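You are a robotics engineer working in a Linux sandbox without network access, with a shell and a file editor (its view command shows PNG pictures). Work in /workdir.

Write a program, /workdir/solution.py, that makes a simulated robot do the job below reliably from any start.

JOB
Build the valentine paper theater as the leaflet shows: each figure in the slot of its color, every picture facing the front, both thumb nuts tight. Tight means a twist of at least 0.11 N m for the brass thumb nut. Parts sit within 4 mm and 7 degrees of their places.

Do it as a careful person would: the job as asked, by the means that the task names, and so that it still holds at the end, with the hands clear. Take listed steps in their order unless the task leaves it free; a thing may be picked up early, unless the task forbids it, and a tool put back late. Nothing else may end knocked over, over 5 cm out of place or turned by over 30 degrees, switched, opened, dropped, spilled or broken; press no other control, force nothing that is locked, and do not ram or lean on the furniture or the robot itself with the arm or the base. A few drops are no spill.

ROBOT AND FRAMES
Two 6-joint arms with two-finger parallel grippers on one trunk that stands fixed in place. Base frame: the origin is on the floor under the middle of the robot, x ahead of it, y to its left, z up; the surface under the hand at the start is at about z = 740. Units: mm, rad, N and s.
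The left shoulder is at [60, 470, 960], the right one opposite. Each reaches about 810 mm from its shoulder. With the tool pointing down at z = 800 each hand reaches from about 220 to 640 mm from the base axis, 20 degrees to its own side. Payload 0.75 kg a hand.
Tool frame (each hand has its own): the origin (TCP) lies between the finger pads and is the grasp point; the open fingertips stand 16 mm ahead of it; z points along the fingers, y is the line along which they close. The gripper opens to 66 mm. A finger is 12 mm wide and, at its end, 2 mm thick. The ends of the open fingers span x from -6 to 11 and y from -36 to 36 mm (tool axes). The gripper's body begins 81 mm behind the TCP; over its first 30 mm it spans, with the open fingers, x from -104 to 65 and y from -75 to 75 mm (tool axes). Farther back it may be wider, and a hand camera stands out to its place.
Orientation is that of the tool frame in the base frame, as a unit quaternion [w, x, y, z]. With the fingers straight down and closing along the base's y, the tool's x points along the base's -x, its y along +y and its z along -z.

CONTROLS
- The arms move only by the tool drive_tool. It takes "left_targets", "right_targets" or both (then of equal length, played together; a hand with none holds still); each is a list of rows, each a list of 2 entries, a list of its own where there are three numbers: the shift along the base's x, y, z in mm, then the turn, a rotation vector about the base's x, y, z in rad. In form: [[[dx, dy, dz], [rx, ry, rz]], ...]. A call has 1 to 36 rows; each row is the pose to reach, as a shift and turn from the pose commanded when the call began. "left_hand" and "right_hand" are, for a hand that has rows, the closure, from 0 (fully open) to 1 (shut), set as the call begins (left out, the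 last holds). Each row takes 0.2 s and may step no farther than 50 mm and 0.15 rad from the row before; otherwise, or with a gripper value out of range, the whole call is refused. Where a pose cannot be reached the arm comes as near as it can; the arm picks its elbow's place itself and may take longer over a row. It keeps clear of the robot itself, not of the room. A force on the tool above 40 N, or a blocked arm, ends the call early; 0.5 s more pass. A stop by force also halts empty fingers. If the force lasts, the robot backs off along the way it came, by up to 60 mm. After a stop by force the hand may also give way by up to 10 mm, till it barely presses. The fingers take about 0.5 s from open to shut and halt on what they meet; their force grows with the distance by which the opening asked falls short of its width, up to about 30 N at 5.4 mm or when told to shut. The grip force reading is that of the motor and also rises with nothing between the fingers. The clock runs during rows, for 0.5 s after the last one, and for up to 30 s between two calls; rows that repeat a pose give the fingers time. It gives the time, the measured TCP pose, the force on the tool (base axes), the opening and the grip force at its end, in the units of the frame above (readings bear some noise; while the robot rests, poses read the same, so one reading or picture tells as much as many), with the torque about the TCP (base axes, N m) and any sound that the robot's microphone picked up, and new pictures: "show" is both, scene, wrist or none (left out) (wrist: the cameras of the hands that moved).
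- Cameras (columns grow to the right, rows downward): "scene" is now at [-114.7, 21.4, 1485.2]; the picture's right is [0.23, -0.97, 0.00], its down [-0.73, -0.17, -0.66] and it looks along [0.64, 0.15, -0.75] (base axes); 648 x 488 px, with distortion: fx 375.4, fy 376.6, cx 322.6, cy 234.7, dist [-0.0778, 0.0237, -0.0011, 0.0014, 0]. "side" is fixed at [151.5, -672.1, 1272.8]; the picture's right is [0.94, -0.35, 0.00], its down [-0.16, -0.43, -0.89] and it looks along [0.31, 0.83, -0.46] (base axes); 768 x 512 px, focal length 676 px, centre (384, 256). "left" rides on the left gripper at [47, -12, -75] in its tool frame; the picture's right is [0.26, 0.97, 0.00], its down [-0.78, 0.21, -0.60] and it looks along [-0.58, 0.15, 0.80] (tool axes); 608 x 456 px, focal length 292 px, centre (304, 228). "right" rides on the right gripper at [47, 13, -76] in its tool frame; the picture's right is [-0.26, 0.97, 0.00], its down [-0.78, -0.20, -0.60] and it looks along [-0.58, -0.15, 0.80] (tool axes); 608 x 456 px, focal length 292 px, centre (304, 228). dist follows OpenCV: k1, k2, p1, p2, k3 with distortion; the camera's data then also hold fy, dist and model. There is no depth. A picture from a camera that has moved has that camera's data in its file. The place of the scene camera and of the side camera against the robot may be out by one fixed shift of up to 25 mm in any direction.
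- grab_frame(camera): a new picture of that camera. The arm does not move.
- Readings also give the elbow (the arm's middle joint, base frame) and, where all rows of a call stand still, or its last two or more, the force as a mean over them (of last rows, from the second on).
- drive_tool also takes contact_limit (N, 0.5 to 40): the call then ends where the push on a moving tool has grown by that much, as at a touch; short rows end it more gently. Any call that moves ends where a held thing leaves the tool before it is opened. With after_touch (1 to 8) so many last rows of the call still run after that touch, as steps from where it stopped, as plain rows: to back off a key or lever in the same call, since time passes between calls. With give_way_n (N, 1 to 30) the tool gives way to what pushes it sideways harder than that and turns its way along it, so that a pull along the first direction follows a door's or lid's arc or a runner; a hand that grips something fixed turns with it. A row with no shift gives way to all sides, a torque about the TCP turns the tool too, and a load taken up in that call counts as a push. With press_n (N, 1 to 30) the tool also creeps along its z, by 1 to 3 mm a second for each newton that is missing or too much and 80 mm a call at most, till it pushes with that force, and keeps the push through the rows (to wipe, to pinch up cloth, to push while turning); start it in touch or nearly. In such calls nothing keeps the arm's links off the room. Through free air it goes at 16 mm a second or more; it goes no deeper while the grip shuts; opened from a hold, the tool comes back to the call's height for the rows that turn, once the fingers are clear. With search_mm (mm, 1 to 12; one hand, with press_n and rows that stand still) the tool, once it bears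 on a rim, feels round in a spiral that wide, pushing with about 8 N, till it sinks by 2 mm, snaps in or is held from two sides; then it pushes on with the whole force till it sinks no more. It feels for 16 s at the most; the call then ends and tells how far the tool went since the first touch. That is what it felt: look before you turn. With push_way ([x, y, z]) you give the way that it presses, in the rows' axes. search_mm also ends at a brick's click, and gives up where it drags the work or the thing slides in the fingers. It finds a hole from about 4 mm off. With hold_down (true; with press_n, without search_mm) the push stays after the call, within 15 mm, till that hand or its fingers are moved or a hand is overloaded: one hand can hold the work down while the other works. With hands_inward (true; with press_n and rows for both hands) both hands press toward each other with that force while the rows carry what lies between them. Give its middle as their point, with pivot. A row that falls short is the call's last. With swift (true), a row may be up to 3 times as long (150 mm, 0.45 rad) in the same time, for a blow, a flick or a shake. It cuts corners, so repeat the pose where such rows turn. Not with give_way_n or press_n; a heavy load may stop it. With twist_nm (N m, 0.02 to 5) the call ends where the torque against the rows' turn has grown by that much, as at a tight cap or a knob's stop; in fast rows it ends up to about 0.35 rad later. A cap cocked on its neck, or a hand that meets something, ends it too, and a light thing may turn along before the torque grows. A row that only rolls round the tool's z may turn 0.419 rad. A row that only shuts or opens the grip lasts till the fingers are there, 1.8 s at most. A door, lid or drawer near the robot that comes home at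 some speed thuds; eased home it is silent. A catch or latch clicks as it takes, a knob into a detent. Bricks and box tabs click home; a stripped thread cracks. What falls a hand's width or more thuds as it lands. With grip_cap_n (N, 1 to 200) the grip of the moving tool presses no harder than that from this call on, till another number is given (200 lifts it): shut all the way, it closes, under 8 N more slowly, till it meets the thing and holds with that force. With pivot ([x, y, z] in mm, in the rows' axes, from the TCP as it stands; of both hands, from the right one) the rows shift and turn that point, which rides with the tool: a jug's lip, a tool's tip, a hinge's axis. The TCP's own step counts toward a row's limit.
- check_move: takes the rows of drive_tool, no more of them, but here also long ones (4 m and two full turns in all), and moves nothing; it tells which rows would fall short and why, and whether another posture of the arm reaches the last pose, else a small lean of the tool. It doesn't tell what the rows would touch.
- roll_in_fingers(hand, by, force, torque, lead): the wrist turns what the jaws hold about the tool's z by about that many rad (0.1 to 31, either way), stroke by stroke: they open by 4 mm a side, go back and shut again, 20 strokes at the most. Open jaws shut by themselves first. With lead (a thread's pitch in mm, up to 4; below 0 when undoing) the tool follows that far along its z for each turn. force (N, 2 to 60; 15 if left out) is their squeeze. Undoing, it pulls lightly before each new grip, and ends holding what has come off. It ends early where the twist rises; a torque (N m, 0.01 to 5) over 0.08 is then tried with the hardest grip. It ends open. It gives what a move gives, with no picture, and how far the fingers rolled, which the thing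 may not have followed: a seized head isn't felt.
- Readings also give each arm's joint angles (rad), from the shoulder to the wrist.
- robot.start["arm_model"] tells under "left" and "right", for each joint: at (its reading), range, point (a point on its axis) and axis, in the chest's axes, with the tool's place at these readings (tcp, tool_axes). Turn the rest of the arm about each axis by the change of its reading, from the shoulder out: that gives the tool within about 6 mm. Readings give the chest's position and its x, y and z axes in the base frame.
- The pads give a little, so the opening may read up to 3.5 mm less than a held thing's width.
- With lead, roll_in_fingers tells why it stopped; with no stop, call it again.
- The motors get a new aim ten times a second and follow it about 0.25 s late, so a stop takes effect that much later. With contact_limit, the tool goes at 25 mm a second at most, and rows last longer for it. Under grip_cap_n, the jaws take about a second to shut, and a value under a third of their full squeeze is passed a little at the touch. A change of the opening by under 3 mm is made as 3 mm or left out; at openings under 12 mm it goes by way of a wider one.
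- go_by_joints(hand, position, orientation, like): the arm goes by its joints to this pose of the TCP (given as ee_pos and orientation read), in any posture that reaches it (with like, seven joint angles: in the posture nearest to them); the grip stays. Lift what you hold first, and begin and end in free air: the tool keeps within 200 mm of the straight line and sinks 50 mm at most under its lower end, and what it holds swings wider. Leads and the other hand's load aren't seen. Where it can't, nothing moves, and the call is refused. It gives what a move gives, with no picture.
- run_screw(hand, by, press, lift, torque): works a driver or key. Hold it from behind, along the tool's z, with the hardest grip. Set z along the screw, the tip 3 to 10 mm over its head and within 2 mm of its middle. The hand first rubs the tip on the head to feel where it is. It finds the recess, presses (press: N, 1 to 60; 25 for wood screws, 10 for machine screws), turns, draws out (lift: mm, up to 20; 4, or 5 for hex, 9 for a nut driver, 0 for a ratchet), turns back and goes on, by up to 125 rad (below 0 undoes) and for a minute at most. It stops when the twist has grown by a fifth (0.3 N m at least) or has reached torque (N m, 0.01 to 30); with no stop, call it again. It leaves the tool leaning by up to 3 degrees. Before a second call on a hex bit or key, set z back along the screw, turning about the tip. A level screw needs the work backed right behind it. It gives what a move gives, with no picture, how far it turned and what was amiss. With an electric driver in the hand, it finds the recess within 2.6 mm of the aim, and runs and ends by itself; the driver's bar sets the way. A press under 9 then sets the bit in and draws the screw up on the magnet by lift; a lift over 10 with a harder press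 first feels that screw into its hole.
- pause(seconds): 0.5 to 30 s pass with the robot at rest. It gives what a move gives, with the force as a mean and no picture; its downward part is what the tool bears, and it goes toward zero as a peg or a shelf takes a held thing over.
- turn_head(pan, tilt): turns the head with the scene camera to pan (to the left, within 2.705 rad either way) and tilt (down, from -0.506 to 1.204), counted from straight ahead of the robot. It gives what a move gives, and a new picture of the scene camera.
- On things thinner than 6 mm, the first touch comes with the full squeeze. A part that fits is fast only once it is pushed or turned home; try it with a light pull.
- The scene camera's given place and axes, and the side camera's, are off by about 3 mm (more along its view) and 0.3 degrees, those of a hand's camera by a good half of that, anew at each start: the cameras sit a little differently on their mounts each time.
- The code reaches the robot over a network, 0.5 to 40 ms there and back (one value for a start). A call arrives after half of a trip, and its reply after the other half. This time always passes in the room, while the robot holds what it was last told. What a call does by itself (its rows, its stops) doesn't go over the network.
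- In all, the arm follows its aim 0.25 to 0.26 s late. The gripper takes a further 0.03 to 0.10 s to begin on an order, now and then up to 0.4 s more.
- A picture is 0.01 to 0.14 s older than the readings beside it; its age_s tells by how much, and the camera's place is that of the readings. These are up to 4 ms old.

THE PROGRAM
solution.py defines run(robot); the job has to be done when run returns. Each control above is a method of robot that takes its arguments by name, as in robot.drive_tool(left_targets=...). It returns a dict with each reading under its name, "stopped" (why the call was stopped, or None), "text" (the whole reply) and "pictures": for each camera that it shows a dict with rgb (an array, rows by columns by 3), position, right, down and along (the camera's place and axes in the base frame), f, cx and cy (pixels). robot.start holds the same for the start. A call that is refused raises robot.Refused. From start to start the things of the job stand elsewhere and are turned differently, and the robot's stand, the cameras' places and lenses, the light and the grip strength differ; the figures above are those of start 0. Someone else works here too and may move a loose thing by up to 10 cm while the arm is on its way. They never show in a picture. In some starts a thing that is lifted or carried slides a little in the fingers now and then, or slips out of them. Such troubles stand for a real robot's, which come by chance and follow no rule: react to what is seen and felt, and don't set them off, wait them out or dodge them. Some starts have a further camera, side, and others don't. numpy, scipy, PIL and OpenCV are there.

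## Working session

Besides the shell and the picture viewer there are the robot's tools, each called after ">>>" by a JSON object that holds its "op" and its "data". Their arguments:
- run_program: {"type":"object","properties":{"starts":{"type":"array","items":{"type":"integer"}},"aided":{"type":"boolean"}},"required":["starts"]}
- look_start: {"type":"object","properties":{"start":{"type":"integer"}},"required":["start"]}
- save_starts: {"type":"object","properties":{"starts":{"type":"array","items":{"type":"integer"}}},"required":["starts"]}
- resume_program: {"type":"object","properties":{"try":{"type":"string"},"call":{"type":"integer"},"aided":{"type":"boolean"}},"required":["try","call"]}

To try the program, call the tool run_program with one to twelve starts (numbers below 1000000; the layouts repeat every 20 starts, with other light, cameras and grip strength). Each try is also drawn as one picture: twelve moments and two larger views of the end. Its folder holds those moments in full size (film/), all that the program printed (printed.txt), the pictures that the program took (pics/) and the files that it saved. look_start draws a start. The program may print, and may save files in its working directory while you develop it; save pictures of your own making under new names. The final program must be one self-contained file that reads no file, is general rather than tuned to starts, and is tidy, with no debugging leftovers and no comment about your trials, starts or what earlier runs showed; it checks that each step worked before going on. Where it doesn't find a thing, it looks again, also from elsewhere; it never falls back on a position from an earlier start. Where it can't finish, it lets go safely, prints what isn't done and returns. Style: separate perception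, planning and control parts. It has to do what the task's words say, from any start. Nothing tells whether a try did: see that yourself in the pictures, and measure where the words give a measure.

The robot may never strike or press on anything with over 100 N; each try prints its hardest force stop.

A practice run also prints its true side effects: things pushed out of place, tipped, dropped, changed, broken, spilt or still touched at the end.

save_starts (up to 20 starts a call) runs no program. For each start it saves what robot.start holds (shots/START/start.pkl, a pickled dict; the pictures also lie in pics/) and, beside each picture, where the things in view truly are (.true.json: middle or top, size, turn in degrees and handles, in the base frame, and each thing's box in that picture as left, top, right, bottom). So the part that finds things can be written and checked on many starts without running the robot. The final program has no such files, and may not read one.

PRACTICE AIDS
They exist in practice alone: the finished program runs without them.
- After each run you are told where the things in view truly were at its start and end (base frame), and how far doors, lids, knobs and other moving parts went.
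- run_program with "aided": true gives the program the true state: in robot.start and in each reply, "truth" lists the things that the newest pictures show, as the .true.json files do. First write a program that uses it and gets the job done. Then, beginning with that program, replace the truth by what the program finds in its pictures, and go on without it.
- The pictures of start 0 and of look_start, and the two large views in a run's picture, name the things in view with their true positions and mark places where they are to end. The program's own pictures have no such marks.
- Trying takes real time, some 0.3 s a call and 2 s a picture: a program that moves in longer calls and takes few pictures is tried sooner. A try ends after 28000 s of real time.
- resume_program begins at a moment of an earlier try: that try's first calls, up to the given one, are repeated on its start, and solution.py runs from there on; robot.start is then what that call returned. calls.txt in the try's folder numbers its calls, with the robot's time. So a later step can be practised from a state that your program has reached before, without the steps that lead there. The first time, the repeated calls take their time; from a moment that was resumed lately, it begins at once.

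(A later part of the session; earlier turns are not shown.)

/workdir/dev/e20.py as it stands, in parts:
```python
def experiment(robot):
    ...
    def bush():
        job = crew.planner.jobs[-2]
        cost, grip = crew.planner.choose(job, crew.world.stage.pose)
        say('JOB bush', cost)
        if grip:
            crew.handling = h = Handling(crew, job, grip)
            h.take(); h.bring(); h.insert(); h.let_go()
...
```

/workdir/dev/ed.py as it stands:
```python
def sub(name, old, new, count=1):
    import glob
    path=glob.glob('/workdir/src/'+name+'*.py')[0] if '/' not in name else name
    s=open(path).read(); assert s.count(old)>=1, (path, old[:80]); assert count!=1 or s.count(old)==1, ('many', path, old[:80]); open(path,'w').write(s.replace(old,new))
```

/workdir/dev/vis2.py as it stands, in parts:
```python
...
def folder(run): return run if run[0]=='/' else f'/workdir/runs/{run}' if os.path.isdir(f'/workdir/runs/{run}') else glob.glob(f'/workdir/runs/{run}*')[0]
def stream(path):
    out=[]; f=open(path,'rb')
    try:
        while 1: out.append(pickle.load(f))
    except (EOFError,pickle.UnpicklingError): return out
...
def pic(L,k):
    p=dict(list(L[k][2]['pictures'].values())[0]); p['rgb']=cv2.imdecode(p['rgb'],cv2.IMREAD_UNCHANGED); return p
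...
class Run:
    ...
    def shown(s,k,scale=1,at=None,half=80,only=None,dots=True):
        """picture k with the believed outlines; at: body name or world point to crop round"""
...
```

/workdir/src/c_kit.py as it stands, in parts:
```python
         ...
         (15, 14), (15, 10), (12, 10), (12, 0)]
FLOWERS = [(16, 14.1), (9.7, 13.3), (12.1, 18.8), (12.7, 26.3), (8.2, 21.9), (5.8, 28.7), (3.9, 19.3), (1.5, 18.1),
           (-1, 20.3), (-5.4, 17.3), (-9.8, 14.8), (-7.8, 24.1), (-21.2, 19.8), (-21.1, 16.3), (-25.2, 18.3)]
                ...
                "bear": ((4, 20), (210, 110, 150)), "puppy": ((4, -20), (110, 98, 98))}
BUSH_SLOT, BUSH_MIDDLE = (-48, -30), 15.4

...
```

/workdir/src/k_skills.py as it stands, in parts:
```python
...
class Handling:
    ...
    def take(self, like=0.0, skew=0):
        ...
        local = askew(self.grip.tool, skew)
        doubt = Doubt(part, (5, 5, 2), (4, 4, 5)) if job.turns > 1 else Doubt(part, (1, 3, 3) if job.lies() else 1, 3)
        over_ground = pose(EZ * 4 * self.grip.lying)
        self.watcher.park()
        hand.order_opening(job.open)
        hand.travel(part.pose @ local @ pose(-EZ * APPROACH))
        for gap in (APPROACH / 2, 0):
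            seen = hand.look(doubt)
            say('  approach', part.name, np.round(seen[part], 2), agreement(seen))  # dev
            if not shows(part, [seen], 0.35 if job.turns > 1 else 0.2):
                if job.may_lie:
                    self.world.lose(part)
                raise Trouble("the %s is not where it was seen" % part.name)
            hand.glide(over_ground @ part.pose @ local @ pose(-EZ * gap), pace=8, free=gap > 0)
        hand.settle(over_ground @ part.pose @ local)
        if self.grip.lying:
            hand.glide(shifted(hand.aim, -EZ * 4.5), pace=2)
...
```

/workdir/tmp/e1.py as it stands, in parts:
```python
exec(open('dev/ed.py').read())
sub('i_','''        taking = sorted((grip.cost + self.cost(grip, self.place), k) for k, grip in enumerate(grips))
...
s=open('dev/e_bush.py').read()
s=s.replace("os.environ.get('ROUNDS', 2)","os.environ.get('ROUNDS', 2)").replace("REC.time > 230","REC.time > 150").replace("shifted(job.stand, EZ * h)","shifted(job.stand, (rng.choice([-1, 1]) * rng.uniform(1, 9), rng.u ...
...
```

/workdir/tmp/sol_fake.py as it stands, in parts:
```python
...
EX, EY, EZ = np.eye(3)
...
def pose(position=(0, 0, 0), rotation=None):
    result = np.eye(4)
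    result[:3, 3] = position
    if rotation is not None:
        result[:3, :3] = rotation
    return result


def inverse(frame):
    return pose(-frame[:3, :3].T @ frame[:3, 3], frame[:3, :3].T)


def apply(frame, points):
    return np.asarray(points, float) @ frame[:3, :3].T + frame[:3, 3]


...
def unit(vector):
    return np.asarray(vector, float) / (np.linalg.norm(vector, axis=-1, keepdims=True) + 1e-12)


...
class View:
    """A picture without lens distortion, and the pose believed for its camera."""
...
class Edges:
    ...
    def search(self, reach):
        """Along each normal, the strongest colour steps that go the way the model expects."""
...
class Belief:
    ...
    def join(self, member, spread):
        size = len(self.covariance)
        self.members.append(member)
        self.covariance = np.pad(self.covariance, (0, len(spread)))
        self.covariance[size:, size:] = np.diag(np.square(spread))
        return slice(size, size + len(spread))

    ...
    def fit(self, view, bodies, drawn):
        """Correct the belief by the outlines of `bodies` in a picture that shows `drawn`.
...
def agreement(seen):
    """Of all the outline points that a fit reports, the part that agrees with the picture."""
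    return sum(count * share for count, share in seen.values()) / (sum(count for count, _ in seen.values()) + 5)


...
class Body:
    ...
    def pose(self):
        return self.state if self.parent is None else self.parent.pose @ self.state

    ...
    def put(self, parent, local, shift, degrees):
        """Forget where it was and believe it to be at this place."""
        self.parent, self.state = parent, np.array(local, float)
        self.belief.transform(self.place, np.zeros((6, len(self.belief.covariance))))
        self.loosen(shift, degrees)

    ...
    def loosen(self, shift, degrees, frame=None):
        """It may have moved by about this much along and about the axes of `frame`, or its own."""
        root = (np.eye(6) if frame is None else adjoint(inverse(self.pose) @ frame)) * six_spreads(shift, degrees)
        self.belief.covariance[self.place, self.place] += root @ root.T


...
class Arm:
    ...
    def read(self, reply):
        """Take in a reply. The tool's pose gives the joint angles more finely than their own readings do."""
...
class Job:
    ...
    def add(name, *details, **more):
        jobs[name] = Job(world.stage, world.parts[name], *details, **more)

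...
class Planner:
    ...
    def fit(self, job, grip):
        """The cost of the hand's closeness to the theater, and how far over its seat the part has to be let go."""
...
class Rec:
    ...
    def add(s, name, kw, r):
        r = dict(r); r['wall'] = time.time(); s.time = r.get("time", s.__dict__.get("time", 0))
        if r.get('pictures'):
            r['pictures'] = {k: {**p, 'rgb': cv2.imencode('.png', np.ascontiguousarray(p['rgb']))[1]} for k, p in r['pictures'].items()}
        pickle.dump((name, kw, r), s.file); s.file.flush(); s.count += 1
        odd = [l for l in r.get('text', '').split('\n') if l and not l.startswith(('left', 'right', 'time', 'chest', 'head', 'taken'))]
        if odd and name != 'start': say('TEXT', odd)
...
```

```bash
cd /workdir; export OMP_NUM_THREADS=1 OPENBLAS_NUM_THREADS=1; for r in 029_start410 029_start430 026_start204 029_start437; do echo == $r; awk '/JOB /{on=($3=="bush")} on&&/peck|measure|closed|lower|left |TROUBLE|RESCUE/{print}' runs/$r/out.txt | sed 's/ F \[[^]]*\]//' | cut -c1-150 | head -24; done
```

```text
== 029_start410
703   closed 56.6 [-0.5  0.5  1.1 -0.1 -0.3 -0.1] [-4.7 -0.9  3.2]
710   measure [-1.   3.2 24.1  0.6  3.7  0.4] grip [-0.6  0.  -0.7 -0.3  4.2  0.2] [35.    0.24] [191.     0.77] 0.72 0.65
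713   measure [ 0.6 -1.1 16.5 -0.  -0.2  0. ] grip [-0.6  0.  -0.7 -0.4  3.8  0.1] [8.   0.21] [199.     0.73] 0.71 0.61
714     peck [-0. -0.] [ 0.29  0.97 -0.09] [-4.3 -8.3  6.2]
715      lower 4.0 [1.07 2.22 9.7 ] [-4.2 -7.6  7.7]
717   measure [ 0.9  2.4 10.2  0.2 -0.6  0.3] grip [-0.6  0.  -0.6 -0.5  3.9  0.1] [0. 0.] [193.     0.77] 0.71 0.55
718     peck [-0. -0.] [-0.57  1.68  0.54] [-2.8 -7.5  7. ]
719     peck [-0.   -0.15] [ 0.58 -0.49  0.63] [-4.6 -9.3  5.5]
721   measure [ 0.4 -0.3 10.3  0.4  0.   0.2] grip [-0.7  0.  -0.6 -0.6  4.3  0. ] [0. 0.] [186.    0.8] 0.7 0.57
722     peck [-0.3 -0. ] [-0.13  0.31  0.35] [-4.3 -7.9  6. ]
723      lower 4.0 [ 0.53  1.13 10.13] [-4.2 -6.9  7.7]
724     peck [-0.45 -0.15] [-0.5   1.69  0.29] [-1.2 -1.3  3.6]
726   measure [-0.7  1.7 10.4  0.6 -0.9  0.2] grip [-0.6  0.  -0.7 -0.7  4.  -0. ] [0. 0.] [176.     0.84] 0.72 0.57
727     peck [-0.45 -0.3 ] [ 0.35 -0.97  0.22] [-3.9 -5.4  5.7]
728     peck [-0.75 -0.15] [-1.2  -1.09  0.09] [-3.7 -5.6  4.6]
729      lower 4.0 [-1.15 -0.9   9.87] [-3.6 -6.7  6.5]
731   measure [-1.5 -1.3 10.2 -0.1 -0.2  0.1] grip [-0.7  0.  -0.7 -0.7  4.5 -0.1] [0. 0.] [179.     0.81] 0.72 0.56
732     peck [-0.6 -0. ] [-2.37 -0.23 -3.24] [-2.  -6.   3.1]
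733      lower 3.26 [-2.61 -0.19  4.11] [-2.9 -5.9  3.5]
734      lower -1.7 [-2.23  0.13  0.96] [-4.  -8.1  5.8]
735      lower -4.2 [-1.99  0.63  0.59] [ -6.8 -10.1   8.5]
737   measure [-2.3  0.7  0.5  0.1 -0.5  0.2] grip [-0.7  0.  -0.8 -0.8  4.6 -0.1] [0. 0.] [159.     0.83] 0.72 0.55
742   left [-0.4  0.1  0.1  0.1  0.2 -0.4] [52.    0.74] [171.     0.82] stage [ -5.6  -6.8 764.   -0.   -0.   -1.3]
== 029_start430
688   closed 56.5 [-0.3  0.7  0.7 -0.2 -0.   0.2] [-1.9 -3.4  3.3]
695   measure [-0.9  3.5 24.5  0.6  3.8 -0. ] grip [-0.5  0.  -0.7 -0.3  3.8  0.1] [14.    0.31] [191.     0.76] 0.7 0.65
698   measure [ 0.3 -0.2 15.2 -0.1  0.1  0.1] grip [-0.5  0.1 -0.7 -0.4  3.8  0.1] [11.    0.19] [195.     0.81] 0.69 0.59
699     peck [-0. -0.] [1.4  1.22 0.42] [-3.8 -7.9  4.6]
700      lower 4.0 [ 1.48  1.44 10.23] [-3.9 -7.8  6.8]
702   measure [ 1.2  1.6 10.3  0.1 -0.8  0. ] grip [-0.5  0.  -0.7 -0.4  3.6  0. ] [0. 0.] [197.     0.75] 0.69 0.54
703     peck [-0. -0.] [-0.22  1.57  0.41] [-4.5 -7.8  5.8]
704     peck [-0.   -0.15] [-0.17  0.66  0.43] [-3.2 -5.2  4.5]
706   measure [-0.2  0.7 10.3  0.4 -0.1  0.2] grip [-0.5  0.  -0.7 -0.5  3.6 -0. ] [0. 0.] [182.    0.8] 0.69 0.54
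707     peck [-0.   -0.45] [ 0.55 -0.26  0.41] [-3.5 -6.5  6. ]
708      lower 4.0 [ 1.1   0.1  10.09] [-5.3 -7.3  6. ]
709     peck [-0.3  -0.45] [-0.59 -0.26  0.18] [-3.4 -6.2  4.4]
711   measure [-0.3 -0.3 10.2  0.2 -1.9 -0. ] grip [-0.2  0.1 -0.8 -0.5  1.9 -0. ] [9.   0.78] [184.     0.78] 0.71 0.53
712     peck [-0.   -0.75] [ 0.36 -0.94  0.33] [-4.3 -6.6  4.8]
713     peck [-1.05 -0.15] [-1.58  0.01 -1.32] [-2.5 -6.1  3.6]
714      lower 4.0 [-1.66 -0.14  6.21] [-1.  -4.4  3.3]
715      lower 0.21 [-1.86 -0.01  2.93] [-1.7 -4.9  2.8]
716      lower -2.29 [-1.58 -0.2   0.91] [-1.3 -5.4  4.1]
717      lower -4.79 [-1.41  0.01  0.24] [-2.6 -7.1  5. ]
719   measure [-2.   0.3  0.4  0.2  0.1  0.2] grip [-0.3  0.1 -0.9 -0.6  2.4 -0.1] [0. 0.] [162.     0.84] 0.69 0.49
724   left [-0.4 -0.   0.1  0.   0.4 -0.5] [54.    0.72] [173.     0.79] stage [ -1.7 -10.  764.   -0.    0.   -0.7]
== 026_start204
677   closed 56.4 [ 0.6 -0.1 -0.4 -0.2  0.1  0.1] [ 2.2  5.2 -0.5]
684   measure [-1.4  2.4 23.8  0.3  0.2  0.2] grip [-0.6  0.1  0.3 -0.1  0.2 -0.2] [20.    0.52] [204.     0.71] 0.74 0.67
687   measure [-1.2  1.2 14.9 -0.1  0.4  0.4] grip [-0.6  0.1  0.3 -0.2  0.6 -0.3] [18.    0.32] [200.     0.75] 0.73 0.64
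688     peck [-0. -0.] [-0.83  1.06 -1.13] [-3.7 -7.8  5. ]
689      lower 4.0 [-0.76  1.21  8.56] [-5.5 -9.4  8.7]
691   measure [-1.5  1.   8.9  0.3  1.   0. ] grip [-0.8  0.1  0.4 -0.3  1.9 -0.4] [0. 0.] [187.     0.82] 0.74 0.57
692     peck [ 0.15 -0.  ] [1.23 0.71 0.35] [-3.  -7.4  5. ]
693     peck [-0.   -0.15] [1.31 0.24 0.26] [-2.8 -6.5  4.9]
695   measure [ 0.9  0.  10.3  0.3  0.5  0.2] grip [-1.   0.1  0.4 -0.4  2.7 -0.4] [0. 0.] [182.     0.75] 0.76 0.58
696     peck [-0.3  -0.15] [1.28 0.14 0.24] [-3.1 -6.9  5.8]
697      lower 4.0 [ 1.38  0.76 10.06] [ -3.8 -10.4   8.5]
698     peck [-0.3 -0.3] [-0.51  0.81  0.62] [-1.5 -4.9  4.2]
700   measure [-0.8  1.  10.4  0.5 -0.2  0.1] grip [-1.   0.1  0.4 -0.4  2.7 -0.4] [0. 0.] [158.     0.82] 0.76 0.6
701     peck [-0.3  -0.45] [1.04 0.07 0.14] [-1.3 -1.4  3.5]
702     peck [-0.45 -0.45] [-1.3  -1.37 -0.16] [-1.5 -4.8  4.6]
703      lower 4.0 [-1.03 -0.9   9.66] [-2.7 -7.1  7.1]
705   measure [-0.7 -0.9 10.2  0.3 -0.8  0.5] grip [-1.   0.1  0.4 -0.4  2.5 -0.4] [0. 0.] [151.     0.82] 0.76 0.59
706     peck [-0.3  -0.15] [-0.15 -1.02  0.57] [-3.4 -5.6  6. ]
707     peck [-0.3   0.15] [ 0.65 -0.63  0.7 ] [-3.4 -6.3  6.3]
709   measure [-0.  -1.  10.2  0.2  0.6 -0.3] grip [-1.2  0.1  0.5 -0.4  3.6 -0.4] [0. 0.] [172.     0.82] 0.77 0.61
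710     peck [-0.3  0.3] [-0.29 -0.3  -0.09] [-2.3 -7.8  5.2]
711      lower 4.0 [-0.13 -0.12  9.93] [-1.2 -4.5  6. ]
712     peck [-0.    1.05] [-2.27  0.09 -3.  ] [-2.4 -5.7  3.2]
713      lower 3.5 [-2.12 -0.05  4.47] [-2.2 -5.3  3.1]
== 029_start437
1017   closed 56.4 [ 0.4  0.2  0.7  0.1  0.3 -0.1] [-5.4 -5.4  2.8]
1021 TEXT ['stopped in row 10 (right hand): the held thing left the tool; the commanded pose is now the measured one']
1021 STOP right stopped in row 10 (right hand): the held thing left the tool; the commanded pose is now the measured one time: 1928.8
1022 TROUBLE the right arm stopped: stopped in row 10 (right hand): the held thing left the tool; the commanded pose is now the measured one
```

```bash
cd /workdir; export OMP_NUM_THREADS=1 OPENBLAS_NUM_THREADS=1; cat > tmp/bias.py <<'E'
import glob,re,numpy as np,collections
np.set_printoptions(precision=2,suppress=True,linewidth=200)
D=collections.defaultdict(list)
num=lambda s:np.array(s.split(),float)
for f in sorted(glob.glob('runs/026_*/out.txt')+glob.glob('runs/029_*/out.txt')):
    job=None
    for l in open(f):
        m=re.match(r'\d+ JOB (.*?) (left|right) \d',l)
        if m: job=m[1]; n=0; last=None; pk=None; look=0
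        if 'lookout' in l: look=1
        if ' peck ' in l: n+=1; pk=num(re.findall(r'\[([^\]]*)\]',l)[1])
        if ' measure ' in l: last=num(re.findall(r'\[([^\]]*)\]',l)[0])
        if re.match(r'\d+   left \[',l) and job and last is not None and pk is not None:
            D[job].append(np.r_[n,pk[:2],last,num(re.findall(r'\[([^\]]*)\]',l)[0])[:3],look]); job=None
for j,v in D.items():
    v=np.array(v); print(f'{j:11}',len(v),'pecks',v[:,0].mean().round(1),v[:,0].max(),'at peck',np.median(v[:,1:3],0),v[:,1:3].std(0),'home',np.median(v[:,3:9],0),'left',np.median(v[:,9:12],0))
print(np.array(D['bush']))
E
python3 tmp/bias.py
```

```text
mail box    24 pecks 2.0 7.0 at peck [-0.21 -0.23] [0.57 0.48] home [-0.2  -0.2   0.2   0.1  -0.1  -0.05] left [ 0.  -0.1  0. ]
lamb        24 pecks 2.4 7.0 at peck [-0.29  0.06] [0.61 0.61] home [-0.1   0.    0.05 -0.15 -0.1  -0.1 ] left [-0.1  0.   0. ]
bear        24 pecks 1.6 3.0 at peck [-0.4  -0.23] [0.57 0.47] home [-0.1  -0.2   0.2  -0.15  0.05  0.  ] left [-0.1 -0.1  0.2]
puppy       24 pecks 1.8 8.0 at peck [-0.32  0.25] [0.41 0.7 ] home [-0.1   0.4   0.    0.15  0.1   0.25] left [-0.2  0.   0. ]
left wall   24 pecks 1.5 4.0 at peck [0.29 0.08] [0.63 0.47] home [0.35 0.   0.   0.   0.   0.1 ] left [ 0.05 -0.15  0.  ]
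right wall  24 pecks 1.7 7.0 at peck [-0.1  -0.07] [0.52 0.73] home [-0.15 -0.05  0.15  0.2   0.    0.05] left [ 0.05 -0.05  0.  ]
blue flat   22 pecks 1.4 3.0 at peck [ 0.12 -0.54] [0.56 0.98] home [ 0.5   0.65  1.15  0.1  -0.1   0.05] left [0.2  0.1  0.15]
green flat  24 pecks 1.5 7.0 at peck [-0.17  0.21] [0.73 1.11] home [-0.1 -0.2  7.8 -0.1  0.   0. ] left [ 0.05 -0.1  -0.1 ]
pink flat   24 pecks 1.1 2.0 at peck [ 0.04 -0.42] [0.66 0.87] home [-0.35  0.75  5.2   0.25  0.1  -0.1 ] left [-0.45  0.1   0.4 ]
red flat    22 pecks 1.7 12.0 at peck [ 0.21 -0.01] [0.64 1.16] home [ 0.35  0.35  3.85  0.   -0.05  0.1 ] left [0.15 0.   0.  ]
roof        24 pecks 1.5 6.0 at peck [0.03 0.01] [0.68 1.04] home [ 0.45 -0.3   0.05  0.   -0.1   0.  ] left [ 0.45 -0.2  -0.05]
left nut    24 pecks 1.3 4.0 at peck [0.   0.11] [0.42 0.75] home [ 0.   -0.3   6.25  0.    0.    0.15] left [-0.1   0.    0.25]
right nut   23 pecks 1.4 4.0 at peck [-0.11  0.16] [0.73 0.76] home [ 0.   0.2  6.2  0.  -0.1  0. ] left [0.  0.1 0.2]
bush        17 pecks 5.3 12.0 at peck [-1.77  0.21] [0.93 0.76] home [-1.7  0.7  0.6  0.1  0.   0.1] left [-0.4  0.   0.1]
heart       23 pecks 1.5 4.0 at peck [-0.13 -0.19] [0.36 0.47] home [ 0.2 -0.5  0.1 -0.2  0.   0. ] left [ 0.1 -0.1  0. ]
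[[11.   -2.27  0.09 -2.4   0.7   0.6  -0.1  -0.1   0.   -0.4   0.    0.1   1.  ]
 [ 5.   -2.52  0.15 -2.3   1.1   0.6   0.3  -0.2   0.1  -0.4   0.    0.1   1.  ]
 [ 3.   -1.8   0.78 -1.2   1.    2.6   0.1   0.2  -0.2  -0.4   0.4   0.1   1.  ]
 [ 9.   -2.01  0.48 -2.1   0.8   0.9   0.2   0.5   0.3  -0.4   0.2   0.1   1.  ]
 [ 3.   -1.77  0.38 -1.5   0.1   0.4   0.1  -0.5   0.1  -0.4   0.    0.1   1.  ]
 [ 3.   -1.54  0.21 -1.7   0.4   0.7   0.3  -0.2   0.3  -0.4  -0.1   0.1   1.  ]
 [ 3.   -1.77  0.55 -1.9   1.    0.5   0.1  -0.    0.2  -0.4   0.1   0.1   1.  ]
 [ 5.   -1.87  0.21 -1.9   0.6   0.5  -0.1   0.4  -0.3  -0.4   0.5   0.1   1.  ]
 [ 4.   -1.58  0.26 -1.7   0.7   0.5  -0.   -0.2   0.   -0.3   0.3   0.2   1.  ]
 [ 7.   -1.95  0.16 -1.9   0.7   0.5   0.5  -0.3  -0.2  -0.4  -0.    0.1   1.  ]
 [ 3.   -0.76  0.36 -1.7   0.5   0.7   0.    1.4   0.5  -0.3  -0.    0.2   0.  ]
 [ 8.   -2.37 -0.23 -2.3   0.7   0.5   0.1  -0.5   0.2  -0.4   0.1   0.1   1.  ]
 [ 1.   -1.35  0.3  -1.6   0.7   0.7  -0.    0.9   0.1  -0.4   0.5   0.2   1.  ]
 [ 3.   -1.31  0.25 -1.5   0.4   0.7   0.    1.    0.6  -0.3  -0.1   0.1   0.  ]
 [12.    1.8  -2.84  0.5  -0.2   4.7   0.2  -0.3  -0.   -1.4   4.    7.5   0.  ]
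 [ 7.   -1.58  0.01 -2.    0.3   0.4   0.2   0.1   0.2  -0.4  -0.    0.1   1.  ]
 [ 3.   -1.2   0.02 -1.2   0.4   1.    0.1   0.5   0.2  -0.5  -0.1   0.2   1.  ]]
```

```bash
cd /workdir; export OMP_NUM_THREADS=1 OPENBLAS_NUM_THREADS=1; cat > tmp/slot.py <<'E'
exec(open('dev/vis2.py').read())
out=[]
K={'lamb figure':(28,-2),'mail box figure':(-20,43),'bear figure':(4,20),'puppy figure':(4,-20),'blue sky flat':(40,0),'green garden flat':(16,0),'pink hearts flat':(-8,0),'red curtain flat':(-32,0),'theater roof':(4,0),'heart crest':(4,0)}
for d in sorted(glob.glob('runs/026_*')+glob.glob('runs/029_*')):
    L=stream(d+'/log.stream'); seen=set()
    for n,kw,r in L[-160:]:
        T={x['name']:x for x in r.get('truth',[])}
        b=T.get('yellow flower bush')
        if not b or abs(b['centre'][2]-770)>0.6 or b['tilt']>1: continue
        P=[(K[k],T[k]['centre'][:2]) for k in K if k in T and (k!='heart crest' or T[k]['centre'][2]>920)]
        nuts=sorted([x['centre'][:2] for x in r['truth'] if 'nut' in x['name']],key=lambda c:c[1])
        if len(nuts)<2 or len(P)<5: continue
        P+=[((4,-73.5),nuts[0]),((4,73.5),nuts[1])]
        key=str(P)+str(b['centre'])
        if key in seen: continue
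        seen.add(key)
        A=np.array([complex(*p) for p,q in P]); B=np.array([complex(*q) for p,q in P]); R=np.vdot(A-A.mean(),B-B.mean()); R/=abs(R)
        z=(complex(*b['centre'][:2])-B.mean())/R+A.mean(); out.append((z.real,z.imag))
out=np.array(out); print(len(out),out.mean(0),out.std(0))
E
python3 tmp/slot.py; grep -n "BUSH_SLOT" -B3 -A6 src/c_kit.py | sed -n 14,60p; grep -n "def cut_out_shape" -A16 src/c_kit.py
```

```text
320 [-43.47 -34.68] [13.34 12.11]
110-        shape.paint(rectangle((WALL_MIDDLE, side * WALL_APART), (60.5, 6.4)), 0, DARK)
111:    return shape.paint(rectangle(BUSH_SLOT, (3.4, 30.6)), 0, DARK).finish()
112-
113-
114-def cut_out_shape(outline, colour, tab_colour, areas, back=CARD_BACK):
115-    """Its origin is the middle of its tab's tapered end; the picture faces -x."""
116-    width = 2 * max(y for y, z in outline if z == 0)
117-    above_taper = [(y, max(z, TAPER)) for y, z in outline]
114:def cut_out_shape(outline, colour, tab_colour, areas, back=CARD_BACK):
115-    """Its origin is the middle of its tab's tapered end; the picture faces -x."""
116-    width = 2 * max(y for y, z in outline if z == 0)
117-    above_taper = [(y, max(z, TAPER)) for y, z in outline]
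118-    shape = Shape().prism(above_taper, 0, -CARD / 2, CARD / 2, WHITE, colour, back, smooth=True)
119-    end = lift(rectangle((0, 0), (CARD - TAPER, width - TAPER)), 2, 0)
120-    root = lift(rectangle((0, 0), (CARD, width)), 2, TAPER)
121-    for k in range(4):
122-        shape.face([end[k - 1], end[k], root[k], root[k - 1]], tab_colour)
123-    for area, area_colour in areas + [(rectangle((0, (TAB + TAPER) / 2), (width, TAB - TAPER)), tab_colour)]:
124-        shape.paint(area, -CARD / 2, area_colour, axis=0, facing=-1)
125-    return shape.finish()
126-
127-
128-def flat_shape(colour, window):
129-    """Its origin is the middle of its lower edge; the picture faces -x."""
130-    half = FLAT_WIDTH / 2
```

```bash
cd /workdir; export OMP_NUM_THREADS=1 OPENBLAS_NUM_THREADS=1; sed -i "s/^out=np.array(out); print.*/out=np.array(out); out=out[np.linalg.norm(out-(-48,-30),axis=1)<5]; print(len(out),out.mean(0),np.median(out,0),out.std(0))/" tmp/slot.py; python3 tmp/slot.py; cat > tmp/p2.py <<'E'
exec(open('dev/vis2.py').read())
R=Run('029_start410')
ims=[R.shown(k,4,'bush',100) for k in (713,742)]
cv2.imwrite('tmp/a.png',np.hstack(ims)[...,::-1])
E
python3 tmp/p2.py
```

```text
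270 [-48.31 -29.95] [-48.32 -29.98] [0.4  0.37]
```

View /workdir/tmp/a.png

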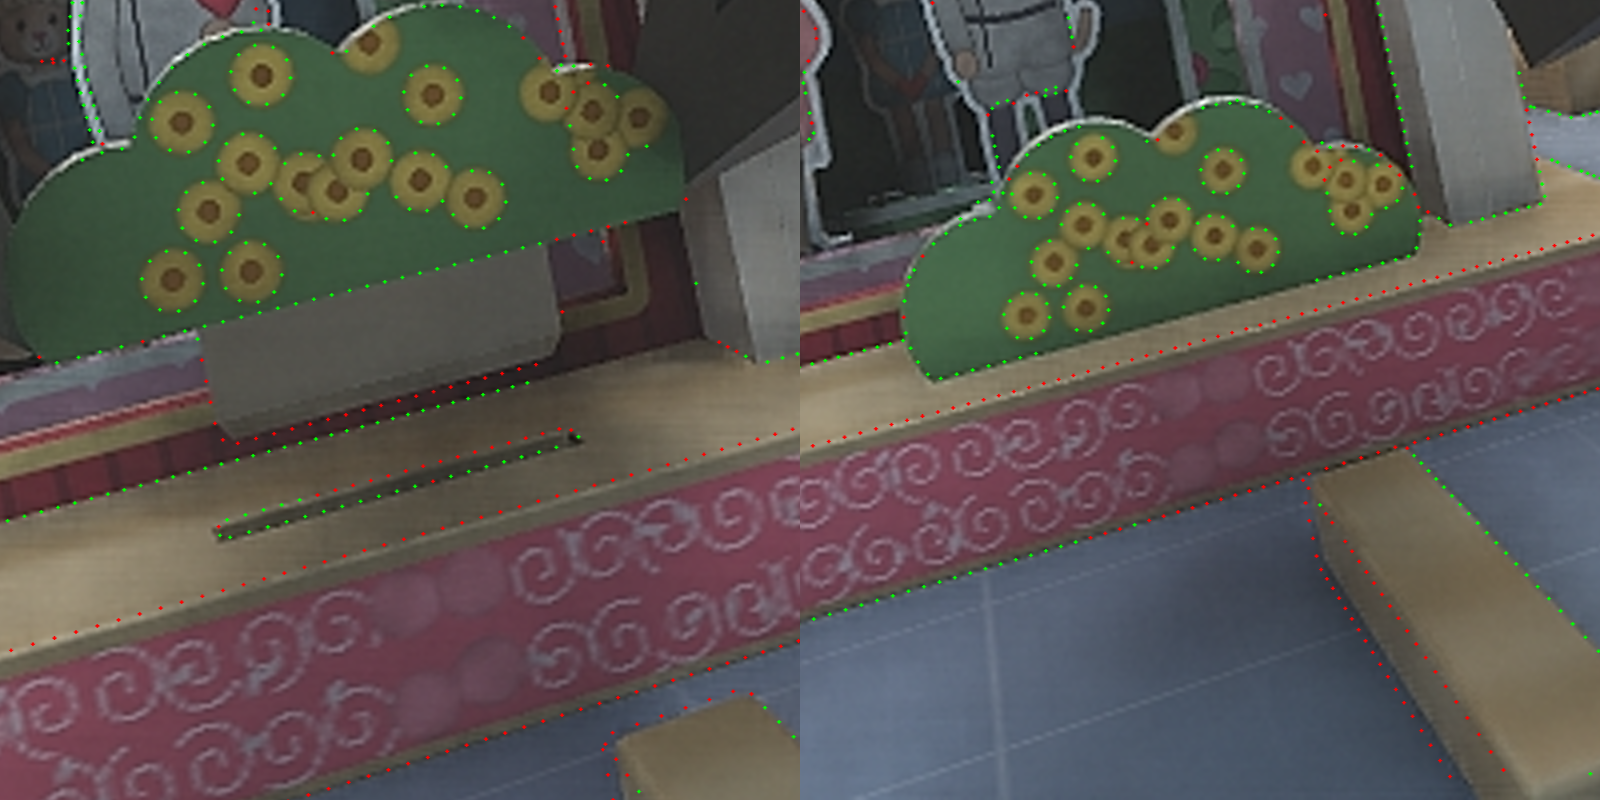

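```bash
cd /workdir; export OMP_NUM_THREADS=1 OPENBLAS_NUM_THREADS=1; cat > tmp/scale.py <<'E'
exec(open('dev/vis2.py').read())
import re
res={'approach':[],'left':[]}
for run in sys.argv[1:]:
    R=Run(run); txt=open(folder(run)+'/out.txt').read().split('JOB bush')[1].split('JOB heart')[0]
    for kind in res:
        for k in [int(m) for m in re.findall(r'^(\d+)   '+kind+' ',txt,re.M)][:2]:
            w=R.w; b=w.belief; P=R.K[k]['bodies']; D=[]
            b.covariance[:]=0
            for n,p in P.items(): x=R.B[n]; x.put(None,p,0,0); D.append(x)
            bush=R.B['bush']
            if kind=='left': bush.put(None,P['stage']@pose((-48.3,-30,-10)),0,0)
            else: bush.put(None,pose((-70,-155,752)),0,0)
            ref=bush.pose; cam=w.head; cam.put(None,R.K[k]['pose'],2,1); v=View(pic(R.L,k),cam)
            others=[x for x in D[1:] if x is not bush and (kind=='approach' and x.name=='board' or kind=='left' and x.name!='board')]
            s=b.fit(v,others,D); cam.put(None,cam.pose,0,0); bush.loosen(3,1); s2=b.fit(v,[bush],D); s2=b.fit(v,[bush],D)
            c=apply(ref,EZ*18); los=c-cam.pose[:3,3]; d=inverse(ref)[:3,:3]@(apply(bush.pose,EZ*18)-c); al=(apply(bush.pose,EZ*18)-c)@unit(los)
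            res[kind].append([*d,al,np.linalg.norm(los),100*al/np.linalg.norm(los),agreement(s),agreement(s2)])
for k,v in res.items(): v=np.array(v); print(k); print(np.median(v,0),v.std(0))
E
python3 tmp/scale.py 029_start410 029_start430 029_start406 029_start415 029_start417 029_start435 026_start204 026_start205 026_start212
```

```text
approach
[ -1.06   0.24   0.52  -1.17 125.79  -0.97   0.78   0.84] [0.16 0.05 0.11 0.19 9.77 0.09 0.03 0.01]
left
[ -1.63  -0.03   0.89  -1.8  134.3   -1.34   0.65   0.78] [0.14 0.24 0.07 0.12 2.12 0.09 0.03 0.02]
```

```bash
cd /workdir; export OMP_NUM_THREADS=1 OPENBLAS_NUM_THREADS=1; python3 - <<'E'
exec(open('dev/ed.py').read())
import numpy as np,re
s=open('src/c_kit.py').read()
old=re.search(r'FLOWERS = \[.*?\]\n',s,re.S)[0]
F=np.array(eval(old.split('=')[1])); F=(F-(0,18))*1.016+(-0.1,18)
items=['(%g, %g)'%(round(a,1),round(b,1)) for a,b in F]
new='FLOWERS = ['+', '.join(items[:8])+',\n           '+', '.join(items[8:])+']\n'
print(new); sub('c_',old,new); sub('c_','BUSH_SLOT, BUSH_MIDDLE = (-48, -30), 15.4','BUSH_SLOT, BUSH_MIDDLE = (-48.3, -30), 15.4')
E
python3 tmp/scale.py 029_start410 029_start430 029_start406 029_start415 029_start417 029_start435 026_start204 026_start205 026_start212
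```

```text
FLOWERS = [(16.2, 14), (9.8, 13.2), (12.2, 18.8), (12.8, 26.4), (8.2, 22), (5.8, 28.9), (3.9, 19.3), (1.4, 18.1),
           (-1.1, 20.3), (-5.6, 17.3), (-10.1, 14.7), (-8, 24.2), (-21.6, 19.8), (-21.5, 16.3), (-25.7, 18.3)]

approach
[ -0.39   0.22   0.3   -0.49 125.79  -0.41   0.78   0.83] [0.18 0.05 0.09 0.2  9.77 0.13 0.03 0.01]
left
[ -0.7   -0.04   0.56  -0.91 134.3   -0.7    0.65   0.77] [0.16 0.24 0.07 0.16 2.12 0.12 0.03 0.01]
```

```bash
cd /workdir; for r in 401 403; do echo "== $r"; awk '/JOB bush/{on=1} /JOB heart/{on=0} on' runs/029_start$r/out.txt | grep -E "RESCUE|TROUBLE|DROP|MOVE|dragged|closed|put down|JOB|PULL" | sed 's/np.float64//; s/array//g; s/0000000[0-9]*//; s/9999999[0-9]*//' | cut -c1-140 | head -52; done
```

```text
== 401
664 JOB bush right 1.59 tilt 50.0 sweep 0.0 drop 0 skew 0
673   closed 56.4 [ 0.5 -0.6 -0.2 -0.2  0.1  0.3] [ 1.5  1.6 -0.1]
674 DROP from 29.79
676 TROUBLE dropped
683 RESCUE [ -52.9  -158.37  758.38] top [ 0.83  0.07 -0.56] back -0.83
683 MOVE ('right', 'lean', (44.), ([ -11.66, -207.7 ,  749.5 ]), ([-0.87,  0.5 ,  0.  ]))
692   closed 56.4 [-0.8  0.5  0.9 -0.1 -0.3  0.4] [-0.8  1.2  2. ]
696 TROUBLE the right arm stopped: stopped in row 26 (right hand): the held thing left the tool; the commanded pose is now the measured one
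703 RESCUE [ -23.38 -196.99  749.99] top [ 0.91 -0.39  0.09] back -1.0
703 JOB bush right 1.56 tilt 57.0 sweep 0.0 drop 3 skew 0
710   closed 0.0 [ 2.1  1.2 -0.6  0.   0.3 -0.5] [-5.7 -4.5  6.2]
711 TROUBLE the fingers did not get the bush
716 RESCUE [ -23.4  -196.47  749.85] top [ 0.92 -0.39  0.06] back -1.0
716 JOB bush right 1.56 tilt 57.0 sweep 0.0 drop 3 skew 0
718 TROUBLE the bush is not where it was seen
725 RESCUE [   3.12 -190.37  752.64] top [ 0.77 -0.64 -0.09] back -0.99
725 MOVE ('right', 'lean', (-1.2722218725854067e-14), ([ -60.4, -240. ,  749.5]), ([1., 0., 0.]))
733   closed 56.2 [ 0.8 -2.1 -0.3  0.2 -0.1 -0. ] [-4.5 -4.6  6. ]
741   put down [ -60.4 -239.9  751.6    0.6   89.9    0.8]
743 RESCUE [ -43.95 -240.36  750.  ] top [1.   0.   0.08] back -1.0
743 JOB bush right 1.56 tilt 57.0 sweep 0.0 drop 3 skew 0
750   closed 56.4 [ 0.4 -0.9 -1.3  0.2  0.2 -0.1] [ 0.7 -0.4  7.6]
751 DROP from 19.85
755 TROUBLE dropped
762 RESCUE [ -55.6  -154.57  759.72] top [ 0.79  0.03 -0.61] back -0.79
762 MOVE None
767   dragged [28.  0.  0.] [ 30.91   0.47 -11.53] [-7.  -5.8  3.4]
772 RESCUE [ -49.47 -153.56  757.23] top [ 0.88  0.07 -0.48] back -0.88
772 MOVE ('right', 'lean', (44.), ([-132.7 , -106.66,  749.5 ]), ([ 0.5 , -0.87,  0.  ]))
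780   closed 56.4 [ 1.5  1.3  1.1 -0.1 -0.   0.2] [-3.1 -3.   1.5]
791   put down [-132.3 -105.6  749.2   47.3   80.3  -45.9]
795 RESCUE [-125.17 -119.12  750.76] top [ 0.49 -0.86 -0.09] back -1.0
795 JOB bush right 1.85 tilt 57.0 sweep 0.0 drop 3 skew 0
804   closed 0.0 [ 3.2 -0.9  0.8  0.3  0.3 -0.6] [-3.2 -3.2  5.7]
805 TROUBLE the fingers did not get the bush
810 RESCUE [-124.95 -118.79  750.34] top [ 0.49 -0.87 -0.09] back -1.0
810 JOB bush right 1.9 tilt 57.0 sweep 0.0 drop 3 skew 0
812 TROUBLE the bush is not where it was seen
819 RESCUE [ -99.2  -192.97  749.75] top [-0.96 -0.26 -0.  ] back -1.0
819 MOVE ('right', 'lean', (14.), ([ -11.66, -227.7 ,  749.5 ]), ([-0.87,  0.5 ,  0.  ]))
830 TROUBLE the right arm stopped: stopped in row 3 (right hand): the force on the tool passed its limit at 42 N (the readings are from afte
835 RESCUE [ -99.29 -192.83  749.91] top [-0.96 -0.27 -0.01] back -1.0
835 MOVE ('right', 'lean', (14.), ([ -11.66, -227.7 ,  749.5 ]), ([-0.87,  0.5 ,  0.  ]))
845 TROUBLE the right arm stopped: stopped in row 3 (right hand): the force on the tool passed its limit at 44 N (the readings are from afte
850 RESCUE [ -99.33 -192.8   750.04] top [-0.96 -0.27 -0.01] back -1.0
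850 MOVE ('right', 'lean', (14.), ([ -11.66, -227.7 ,  749.5 ]), ([-0.87,  0.5 ,  0.  ]))
860   closed 56.4 [-2.9  0.5 -2.  -0.4 -1.6 -0.3] [3.9 0.  4.1]
868   put down [ -12.4 -228.1  751.2 -108.6   28.1  106.6]
870 RESCUE [ -26.11 -219.77  750.61] top [-0.81  0.58  0.03] back -1.0
870 JOB bush right 1.56 tilt 57.0 sweep 0.0 drop 3 skew 0
877   closed 56.4 [ 1.7 -0.9 -0.7  0.2  0.2  0.2] [-2.8 -1.7  4.7]
878 DROP from 26.25
== 403
653 JOB bush right 1.59 tilt 50.0 sweep 0.0 drop 0 skew 0
661   closed 56.5 [ 0.7 -0.6  0.4  0.1  0.2 -0. ] [-2.2 -4.6  1.7]
662 DROP from 20.37
666 TROUBLE dropped
673 RESCUE [ -74.47 -155.02  777.5 ] top [-0.  0.  1.] back 0.0
673 JOB bush right 1.59 tilt 50.0 sweep 0.0 drop 0 skew 0
682   closed 56.5 [-0.1  1.2  1.  -0.2 -0.1 -0.5] [-3.  -5.3  2.3]
683 DROP from 16.93
686 TROUBLE dropped
693 RESCUE [ -55.02 -158.48  758.73] top [ 0.8   0.03 -0.6 ] back -0.8
693 MOVE None
693 TROUBLE no hand can get at the bush
698 RESCUE [ -55.06 -158.48  758.71] top [ 0.8   0.03 -0.59] back -0.8
698 MOVE None
698 TROUBLE no hand can get at the bush
700 RESCUE [ -55.07 -158.49  758.69] top [ 0.8   0.03 -0.59] back -0.81
700 MOVE None
700 TROUBLE no hand can get at the bush
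702 RESCUE [ -55.08 -158.5   758.69] top [ 0.81  0.03 -0.59] back -0.81
702 MOVE None
702 TROUBLE no hand can get at the bush
704 RESCUE [ -55.08 -158.53  758.69] top [ 0.81  0.03 -0.59] back -0.81
704 MOVE None
704 TROUBLE no hand can get at the bush
706 RESCUE [ -55.08 -158.53  758.68] top [ 0.81  0.03 -0.59] back -0.81
706 MOVE None
706 TROUBLE no hand can get at the bush
708 RESCUE [ -55.08 -158.55  758.68] top [ 0.81  0.03 -0.59] back -0.81
708 MOVE None
708 TROUBLE no hand can get at the bush
710 RESCUE [ -55.07 -158.58  758.7 ] top [ 0.81  0.03 -0.59] back -0.81
710 MOVE None
710 TROUBLE no hand can get at the bush
712 RESCUE [ -55.08 -158.58  758.68] top [ 0.81  0.03 -0.59] back -0.81
712 MOVE None
712 TROUBLE no hand can get at the bush
```

```bash
cd /workdir; sed -n 76,111p src/c_kit.py; for r in 412 418; do echo "== $r"; awk '/JOB bush/{on=1} /JOB heart/{on=0} on' runs/029_start$r/out.txt | grep -E "RESCUE|TROUBLE|DROP|MOVE|dragged|closed|put down|JOB|PULL" | sed 's/np.float64//; s/array//g; s/0000000[0-9]*//; s/9999999[0-9]*//' | cut -c1-130 | head -44; done
```

```text
         "pink flat": ((30, -272), -12, (215, 145, 180), [(51, 6), (51, 55), (44, 78), (35, 86), (18, 93), (0, 95)]),
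         "red flat": ((130, 272), -36, (160, 55, 65),
                      [(57.5, 6), (58.5, 40), (56, 65), (46, 87), (30, 99), (0, 103.5)])}
WALL_STAND = (75, 148)
BATTEN = (-100, 45)


def table_shape():
    shape = Shape().face(lift(rectangle((100, 0), (700, 1500)), 2, TABLE_TOP), TABLE, edges=False)
    leaflet = [((190, -320, TABLE_TOP), (450, 320, 850)), ((220, -320, TABLE_TOP), (450, 320, 1050))]
    shape.boxes += [((-250, -750, 700), (450, 750, TABLE_TOP))] + leaflet
    return shape.finish()


def board_shape():
    shape = Shape().box((0, 0), BOARD_SIZE, TABLE_TOP, BOARD_TOP, WOOD_SIDE, WOOD)
    shape.paint(rectangle((0, 0), np.subtract(BOARD_SIZE, 2)), BOARD_TOP, MAT)
    stands = [(stand, (19, length), 761.7, (3.6, length - 11.4)) for stand, length, *_ in CUT_OUTS.values()]
    stands += [(stand, (19, 150.6), 764.7, (3.8, 139.6)) for stand, *_ in FLATS.values()]
    for side in (1, -1):
        stands.append((np.multiply(WALL_STAND, (1, side)), (72, 22), 762.8, (60.6, 6.5)))
        shape.box(np.multiply(BATTEN, (1, side)), (40, 10), BOARD_TOP, BOARD_TOP + 8, WOOD_SIDE, WOOD)
    for centre, size, top, slot in stands:
        shape.box(centre, size, BOARD_TOP, top, WOOD_SIDE, WOOD).paint(rectangle(centre, slot), top, DARK)
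    return shape.finish()


def stage_shape():
    """Its origin is the middle of its top."""
    shape = Shape().box((0, 0), STAGE_SIZE, BOARD_TOP - STAGE_TOP, 0, (150, 110, 70), (200, 165, 115))
    shape.paint(rectangle((0, -8), (STAGE_SIZE[1], 16)), -STAGE_SIZE[0] / 2, (200, 85, 115), axis=0, facing=-1)
    for centre, colour in FIGURE_SLOTS.values():
        shape.paint(rectangle(centre, (13, 26)), 0, colour).paint(rectangle(centre, (3.4, 16.5)), 0, DARK, 2)
    for side in (1, -1):
        shape.paint(rectangle((WALL_MIDDLE, side * WALL_APART), (60.5, 6.4)), 0, DARK)
    return shape.paint(rectangle(BUSH_SLOT, (3.4, 30.6)), 0, DARK).finish()
== 412
625 JOB bush right 1.59 tilt 50.0 sweep 0.0 drop 0 skew 0
632   closed 56.5 [ 0.1  0.8 -0.1  0.  -0.1  0.2] [-4.9 -4.3  7. ]
633 DROP from 15.89
637 TROUBLE dropped
644 RESCUE [ -75.75 -158.04  777.45] top [ 0.02 -0.01  1.  ] back -0.02
644 JOB bush right 1.59 tilt 50.0 sweep 0.0 drop 0 skew 0
652   closed 56.5 [ 0.2  1.   0.5 -0.1 -0.1  0.2] [-1.3 -2.4  2.6]
653 DROP from 69.77
655 TROUBLE dropped
662 RESCUE [ -67.59 -155.32  767.7 ] top [ 0.05 -0.02  1.  ] back -0.05
662 JOB bush right 1.59 tilt 50.0 sweep 0.0 drop 0 skew 0
666 TROUBLE the bush is not where it was seen
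673 RESCUE [ -66.8  -156.42  777.48] top [-0.01  0.    1.  ] back 0.01
673 JOB bush right 1.59 tilt 50.0 sweep 0.0 drop 0 skew 0
681   closed 56.5 [-0.   1.5  0.2 -0.1  0.1  0.3] [-0.7 -1.4  1.8]
682 DROP from 15.16
685 TROUBLE dropped
692 RESCUE [ -96.68 -152.04  749.05] top [-0.99 -0.09  0.05] back 1.0
692 MOVE ('right', 'lean', (-15.), ([-117.3 ,  -86.66,  749.5 ]), ([-0.5 , -0.87,  0.  ]))
701   closed 56.5 [ 2.4  0.7 -1.5  0.1  0.1  0.3] [-3.6 -3.1  7.9]
710   put down [-114.7  -88.5  751.4   46.3  -81.    46.6]
714 RESCUE [-122.54 -103.03  751.96] top [-0.52 -0.85 -0.08] back 1.0
714 MOVE ('right', 'lean', (-15.), ([-117.3 ,  -86.66,  749.5 ]), ([-0.5 , -0.87,  0.  ]))
723   closed 56.3 [ 3.  -1.6  0.5  0.2  0.3 -0.2] [-0.8 -0.6  2.5]
729   put down [-117.4  -86.   750.2   47.2  -80.4   45.9]
733 RESCUE [-125.39  -98.16  751.46] top [-0.49 -0.87 -0.08] back 1.0
733 MOVE ('right', 'lean', (-15.), ([-117.3 ,  -86.66,  749.5 ]), ([-0.5 , -0.87,  0.  ]))
743   closed 56.3 [ 2.7  1.2  0.2  0.1  0.1 -0.2] [-4.6 -2.8  3.1]
749   put down [-117.2  -85.7  750.2   47.4  -80.2   45.9]
753 RESCUE [-125.26  -98.48  752.11] top [-0.48 -0.87 -0.06] back 1.0
753 MOVE ('right', 'lean', (-15.), ([-117.3 ,  -86.66,  749.5 ]), ([-0.5 , -0.87,  0.  ]))
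762   closed 56.3 [ 0.7 -0.  -0.  -0.1  0.2 -0.3] [-2.  -3.6  2.4]
768   put down [-117.5  -86.8  750.7   46.9  -80.6   46.1]
772 RESCUE [-125.46 -100.56  750.74] top [-0.49 -0.87 -0.07] back 1.0
772 MOVE ('right', 'lean', (-15.), ([-117.3 ,  -86.66,  749.5 ]), ([-0.5 , -0.87,  0.  ]))
781   closed 56.5 [ 2.8 -0.6 -0.2  0.1  0.2 -0.3] [-3.3 -2.6  3.5]
787   put down [-117.9  -85.2  750.1   47.5  -80.2   45.9]
791 RESCUE [-125.59  -98.69  752.58] top [-0.49 -0.87 -0.04] back 1.0
791 MOVE ('right', 'lean', (-15.), ([-117.3 ,  -86.66,  749.5 ]), ([-0.5 , -0.87,  0.  ]))
800   closed 56.3 [ 1.9 -0.8  0.   0.   0.3 -0.2] [-2.2 -2.4  2. ]
806   put down [-117.7  -86.1  750.7   46.8  -80.7   46.3]
810 RESCUE [-125.53  -99.06  751.11] top [-0.49 -0.87 -0.07] back 1.0
810 MOVE ('right', 'lean', (-15.), ([-117.3 ,  -86.66,  749.5 ]), ([-0.5 , -0.87,  0.  ]))
819   closed 56.5 [ 2.5 -0.6 -0.4 -0.   0.1 -0.5] [-2.5 -2.8  4.3]
== 418
607 JOB bush right 1.72 tilt 45.0 sweep 0.0 drop 0 skew 0
614   closed 56.4 [-0.4  0.7  0.4  0.1 -0.2  0.2] [-4.4 -5.   6.1]
615 DROP from 69.78
618 TROUBLE dropped
625 RESCUE [ -43.98 -157.92  750.36] top [ 1.    0.   -0.02] back -1.0
625 MOVE ('right', 'lean', (14.), ([ -11.66, -207.7 ,  749.5 ]), ([-0.87,  0.5 ,  0.  ]))
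632   closed 56.2 [ 1.7 -0.3 -0.5  0.3  0.4  0.4] [-3.8 -2.2  2.2]
641   put down [ -11.6 -208.   750.7 -110.6   29.3  110.3]
643 RESCUE [ -24.52 -200.47  749.36] top [-0.87  0.5   0.04] back -1.0
643 JOB bush right 1.56 tilt 57.0 sweep 0.0 drop 3 skew 0
650   closed 56.4 [ 2.2 -0.2 -0.9  0.2  0.1  0.5] [-2.9 -2.9  5.3]
651 DROP from 62.16
654 TROUBLE dropped
661 RESCUE [ -81.88 -148.63  758.74] top [-0.82  0.02 -0.58] back 0.82
661 MOVE None
666   dragged [-28.   0.   0.] [-29.28   3.86  -4.93] [1.6 1.4 1.3]
678 RESCUE [ -90.4  -148.09  756.  ] top [-0.92  0.06 -0.39] back 0.92
678 MOVE None
683   dragged [-28.   0.   0.] [-30.25   2.33  -7.75] [ 3.1  2.6 -1.7]
690 RESCUE [ -90.47 -148.2   755.6 ] top [-0.92  0.07 -0.37] back 0.93
690 MOVE None
695   dragged [-28.   0.   0.] [-29.94   2.92  -6.61] [ 3.2  3.  -1.2]
698 RESCUE [ -91.38 -148.74  757.08] top [-0.88  0.06 -0.46] back 0.89
698 MOVE None
702   dragged [-28.   0.   0.] [-30.04   1.33  -8.86] [ 5.2  3.4 -1.8]
705 RESCUE [ -90.99 -148.74  757.03] top [-0.89  0.07 -0.45] back 0.89
705 MOVE None
709   dragged [-28.   0.   0.] [-29.84   0.79  -8.72] [ 3.5  3.1 -2.2]
712 RESCUE [ -91.27 -148.86  757.11] top [-0.88  0.06 -0.46] back 0.89
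712 MOVE None
716   dragged [-28.   0.   0.] [-29.88   0.84  -8.8 ] [ 4.   4.  -1.9]
723 RESCUE [ -89.78 -147.53  755.71] top [-0.92  0.07 -0.39] back 0.92
723 MOVE None
728   dragged [-28.   0.   0.] [-29.1    2.58  -5.75] [ 2.9  1.9 -0.4]
731 RESCUE [ -91.09 -148.72  756.87] top [-0.89  0.07 -0.46] back 0.89
731 MOVE None
737   dragged [-28.   0.   0.] [-30.39   2.64  -8.68] [ 4.8  2.6 -3.4]
738 TROUBLE the bush is not to be seen
749 RESCUE [ -91.07 -148.36  755.71] top [-0.91  0.09 -0.39] back 0.91
749 MOVE None
754   dragged [-28.   0.   0.] [-30.22   1.4   -6.47] [ 2.   0.8 -0.4]
766 RESCUE [ -91.28 -148.28  756.4 ] top [-0.9   0.09 -0.43] back 0.9
766 MOVE None
771   dragged [-28.   0.   0.] [-30.97   1.43  -7.39] [ 3.   4.  -2.3]
```

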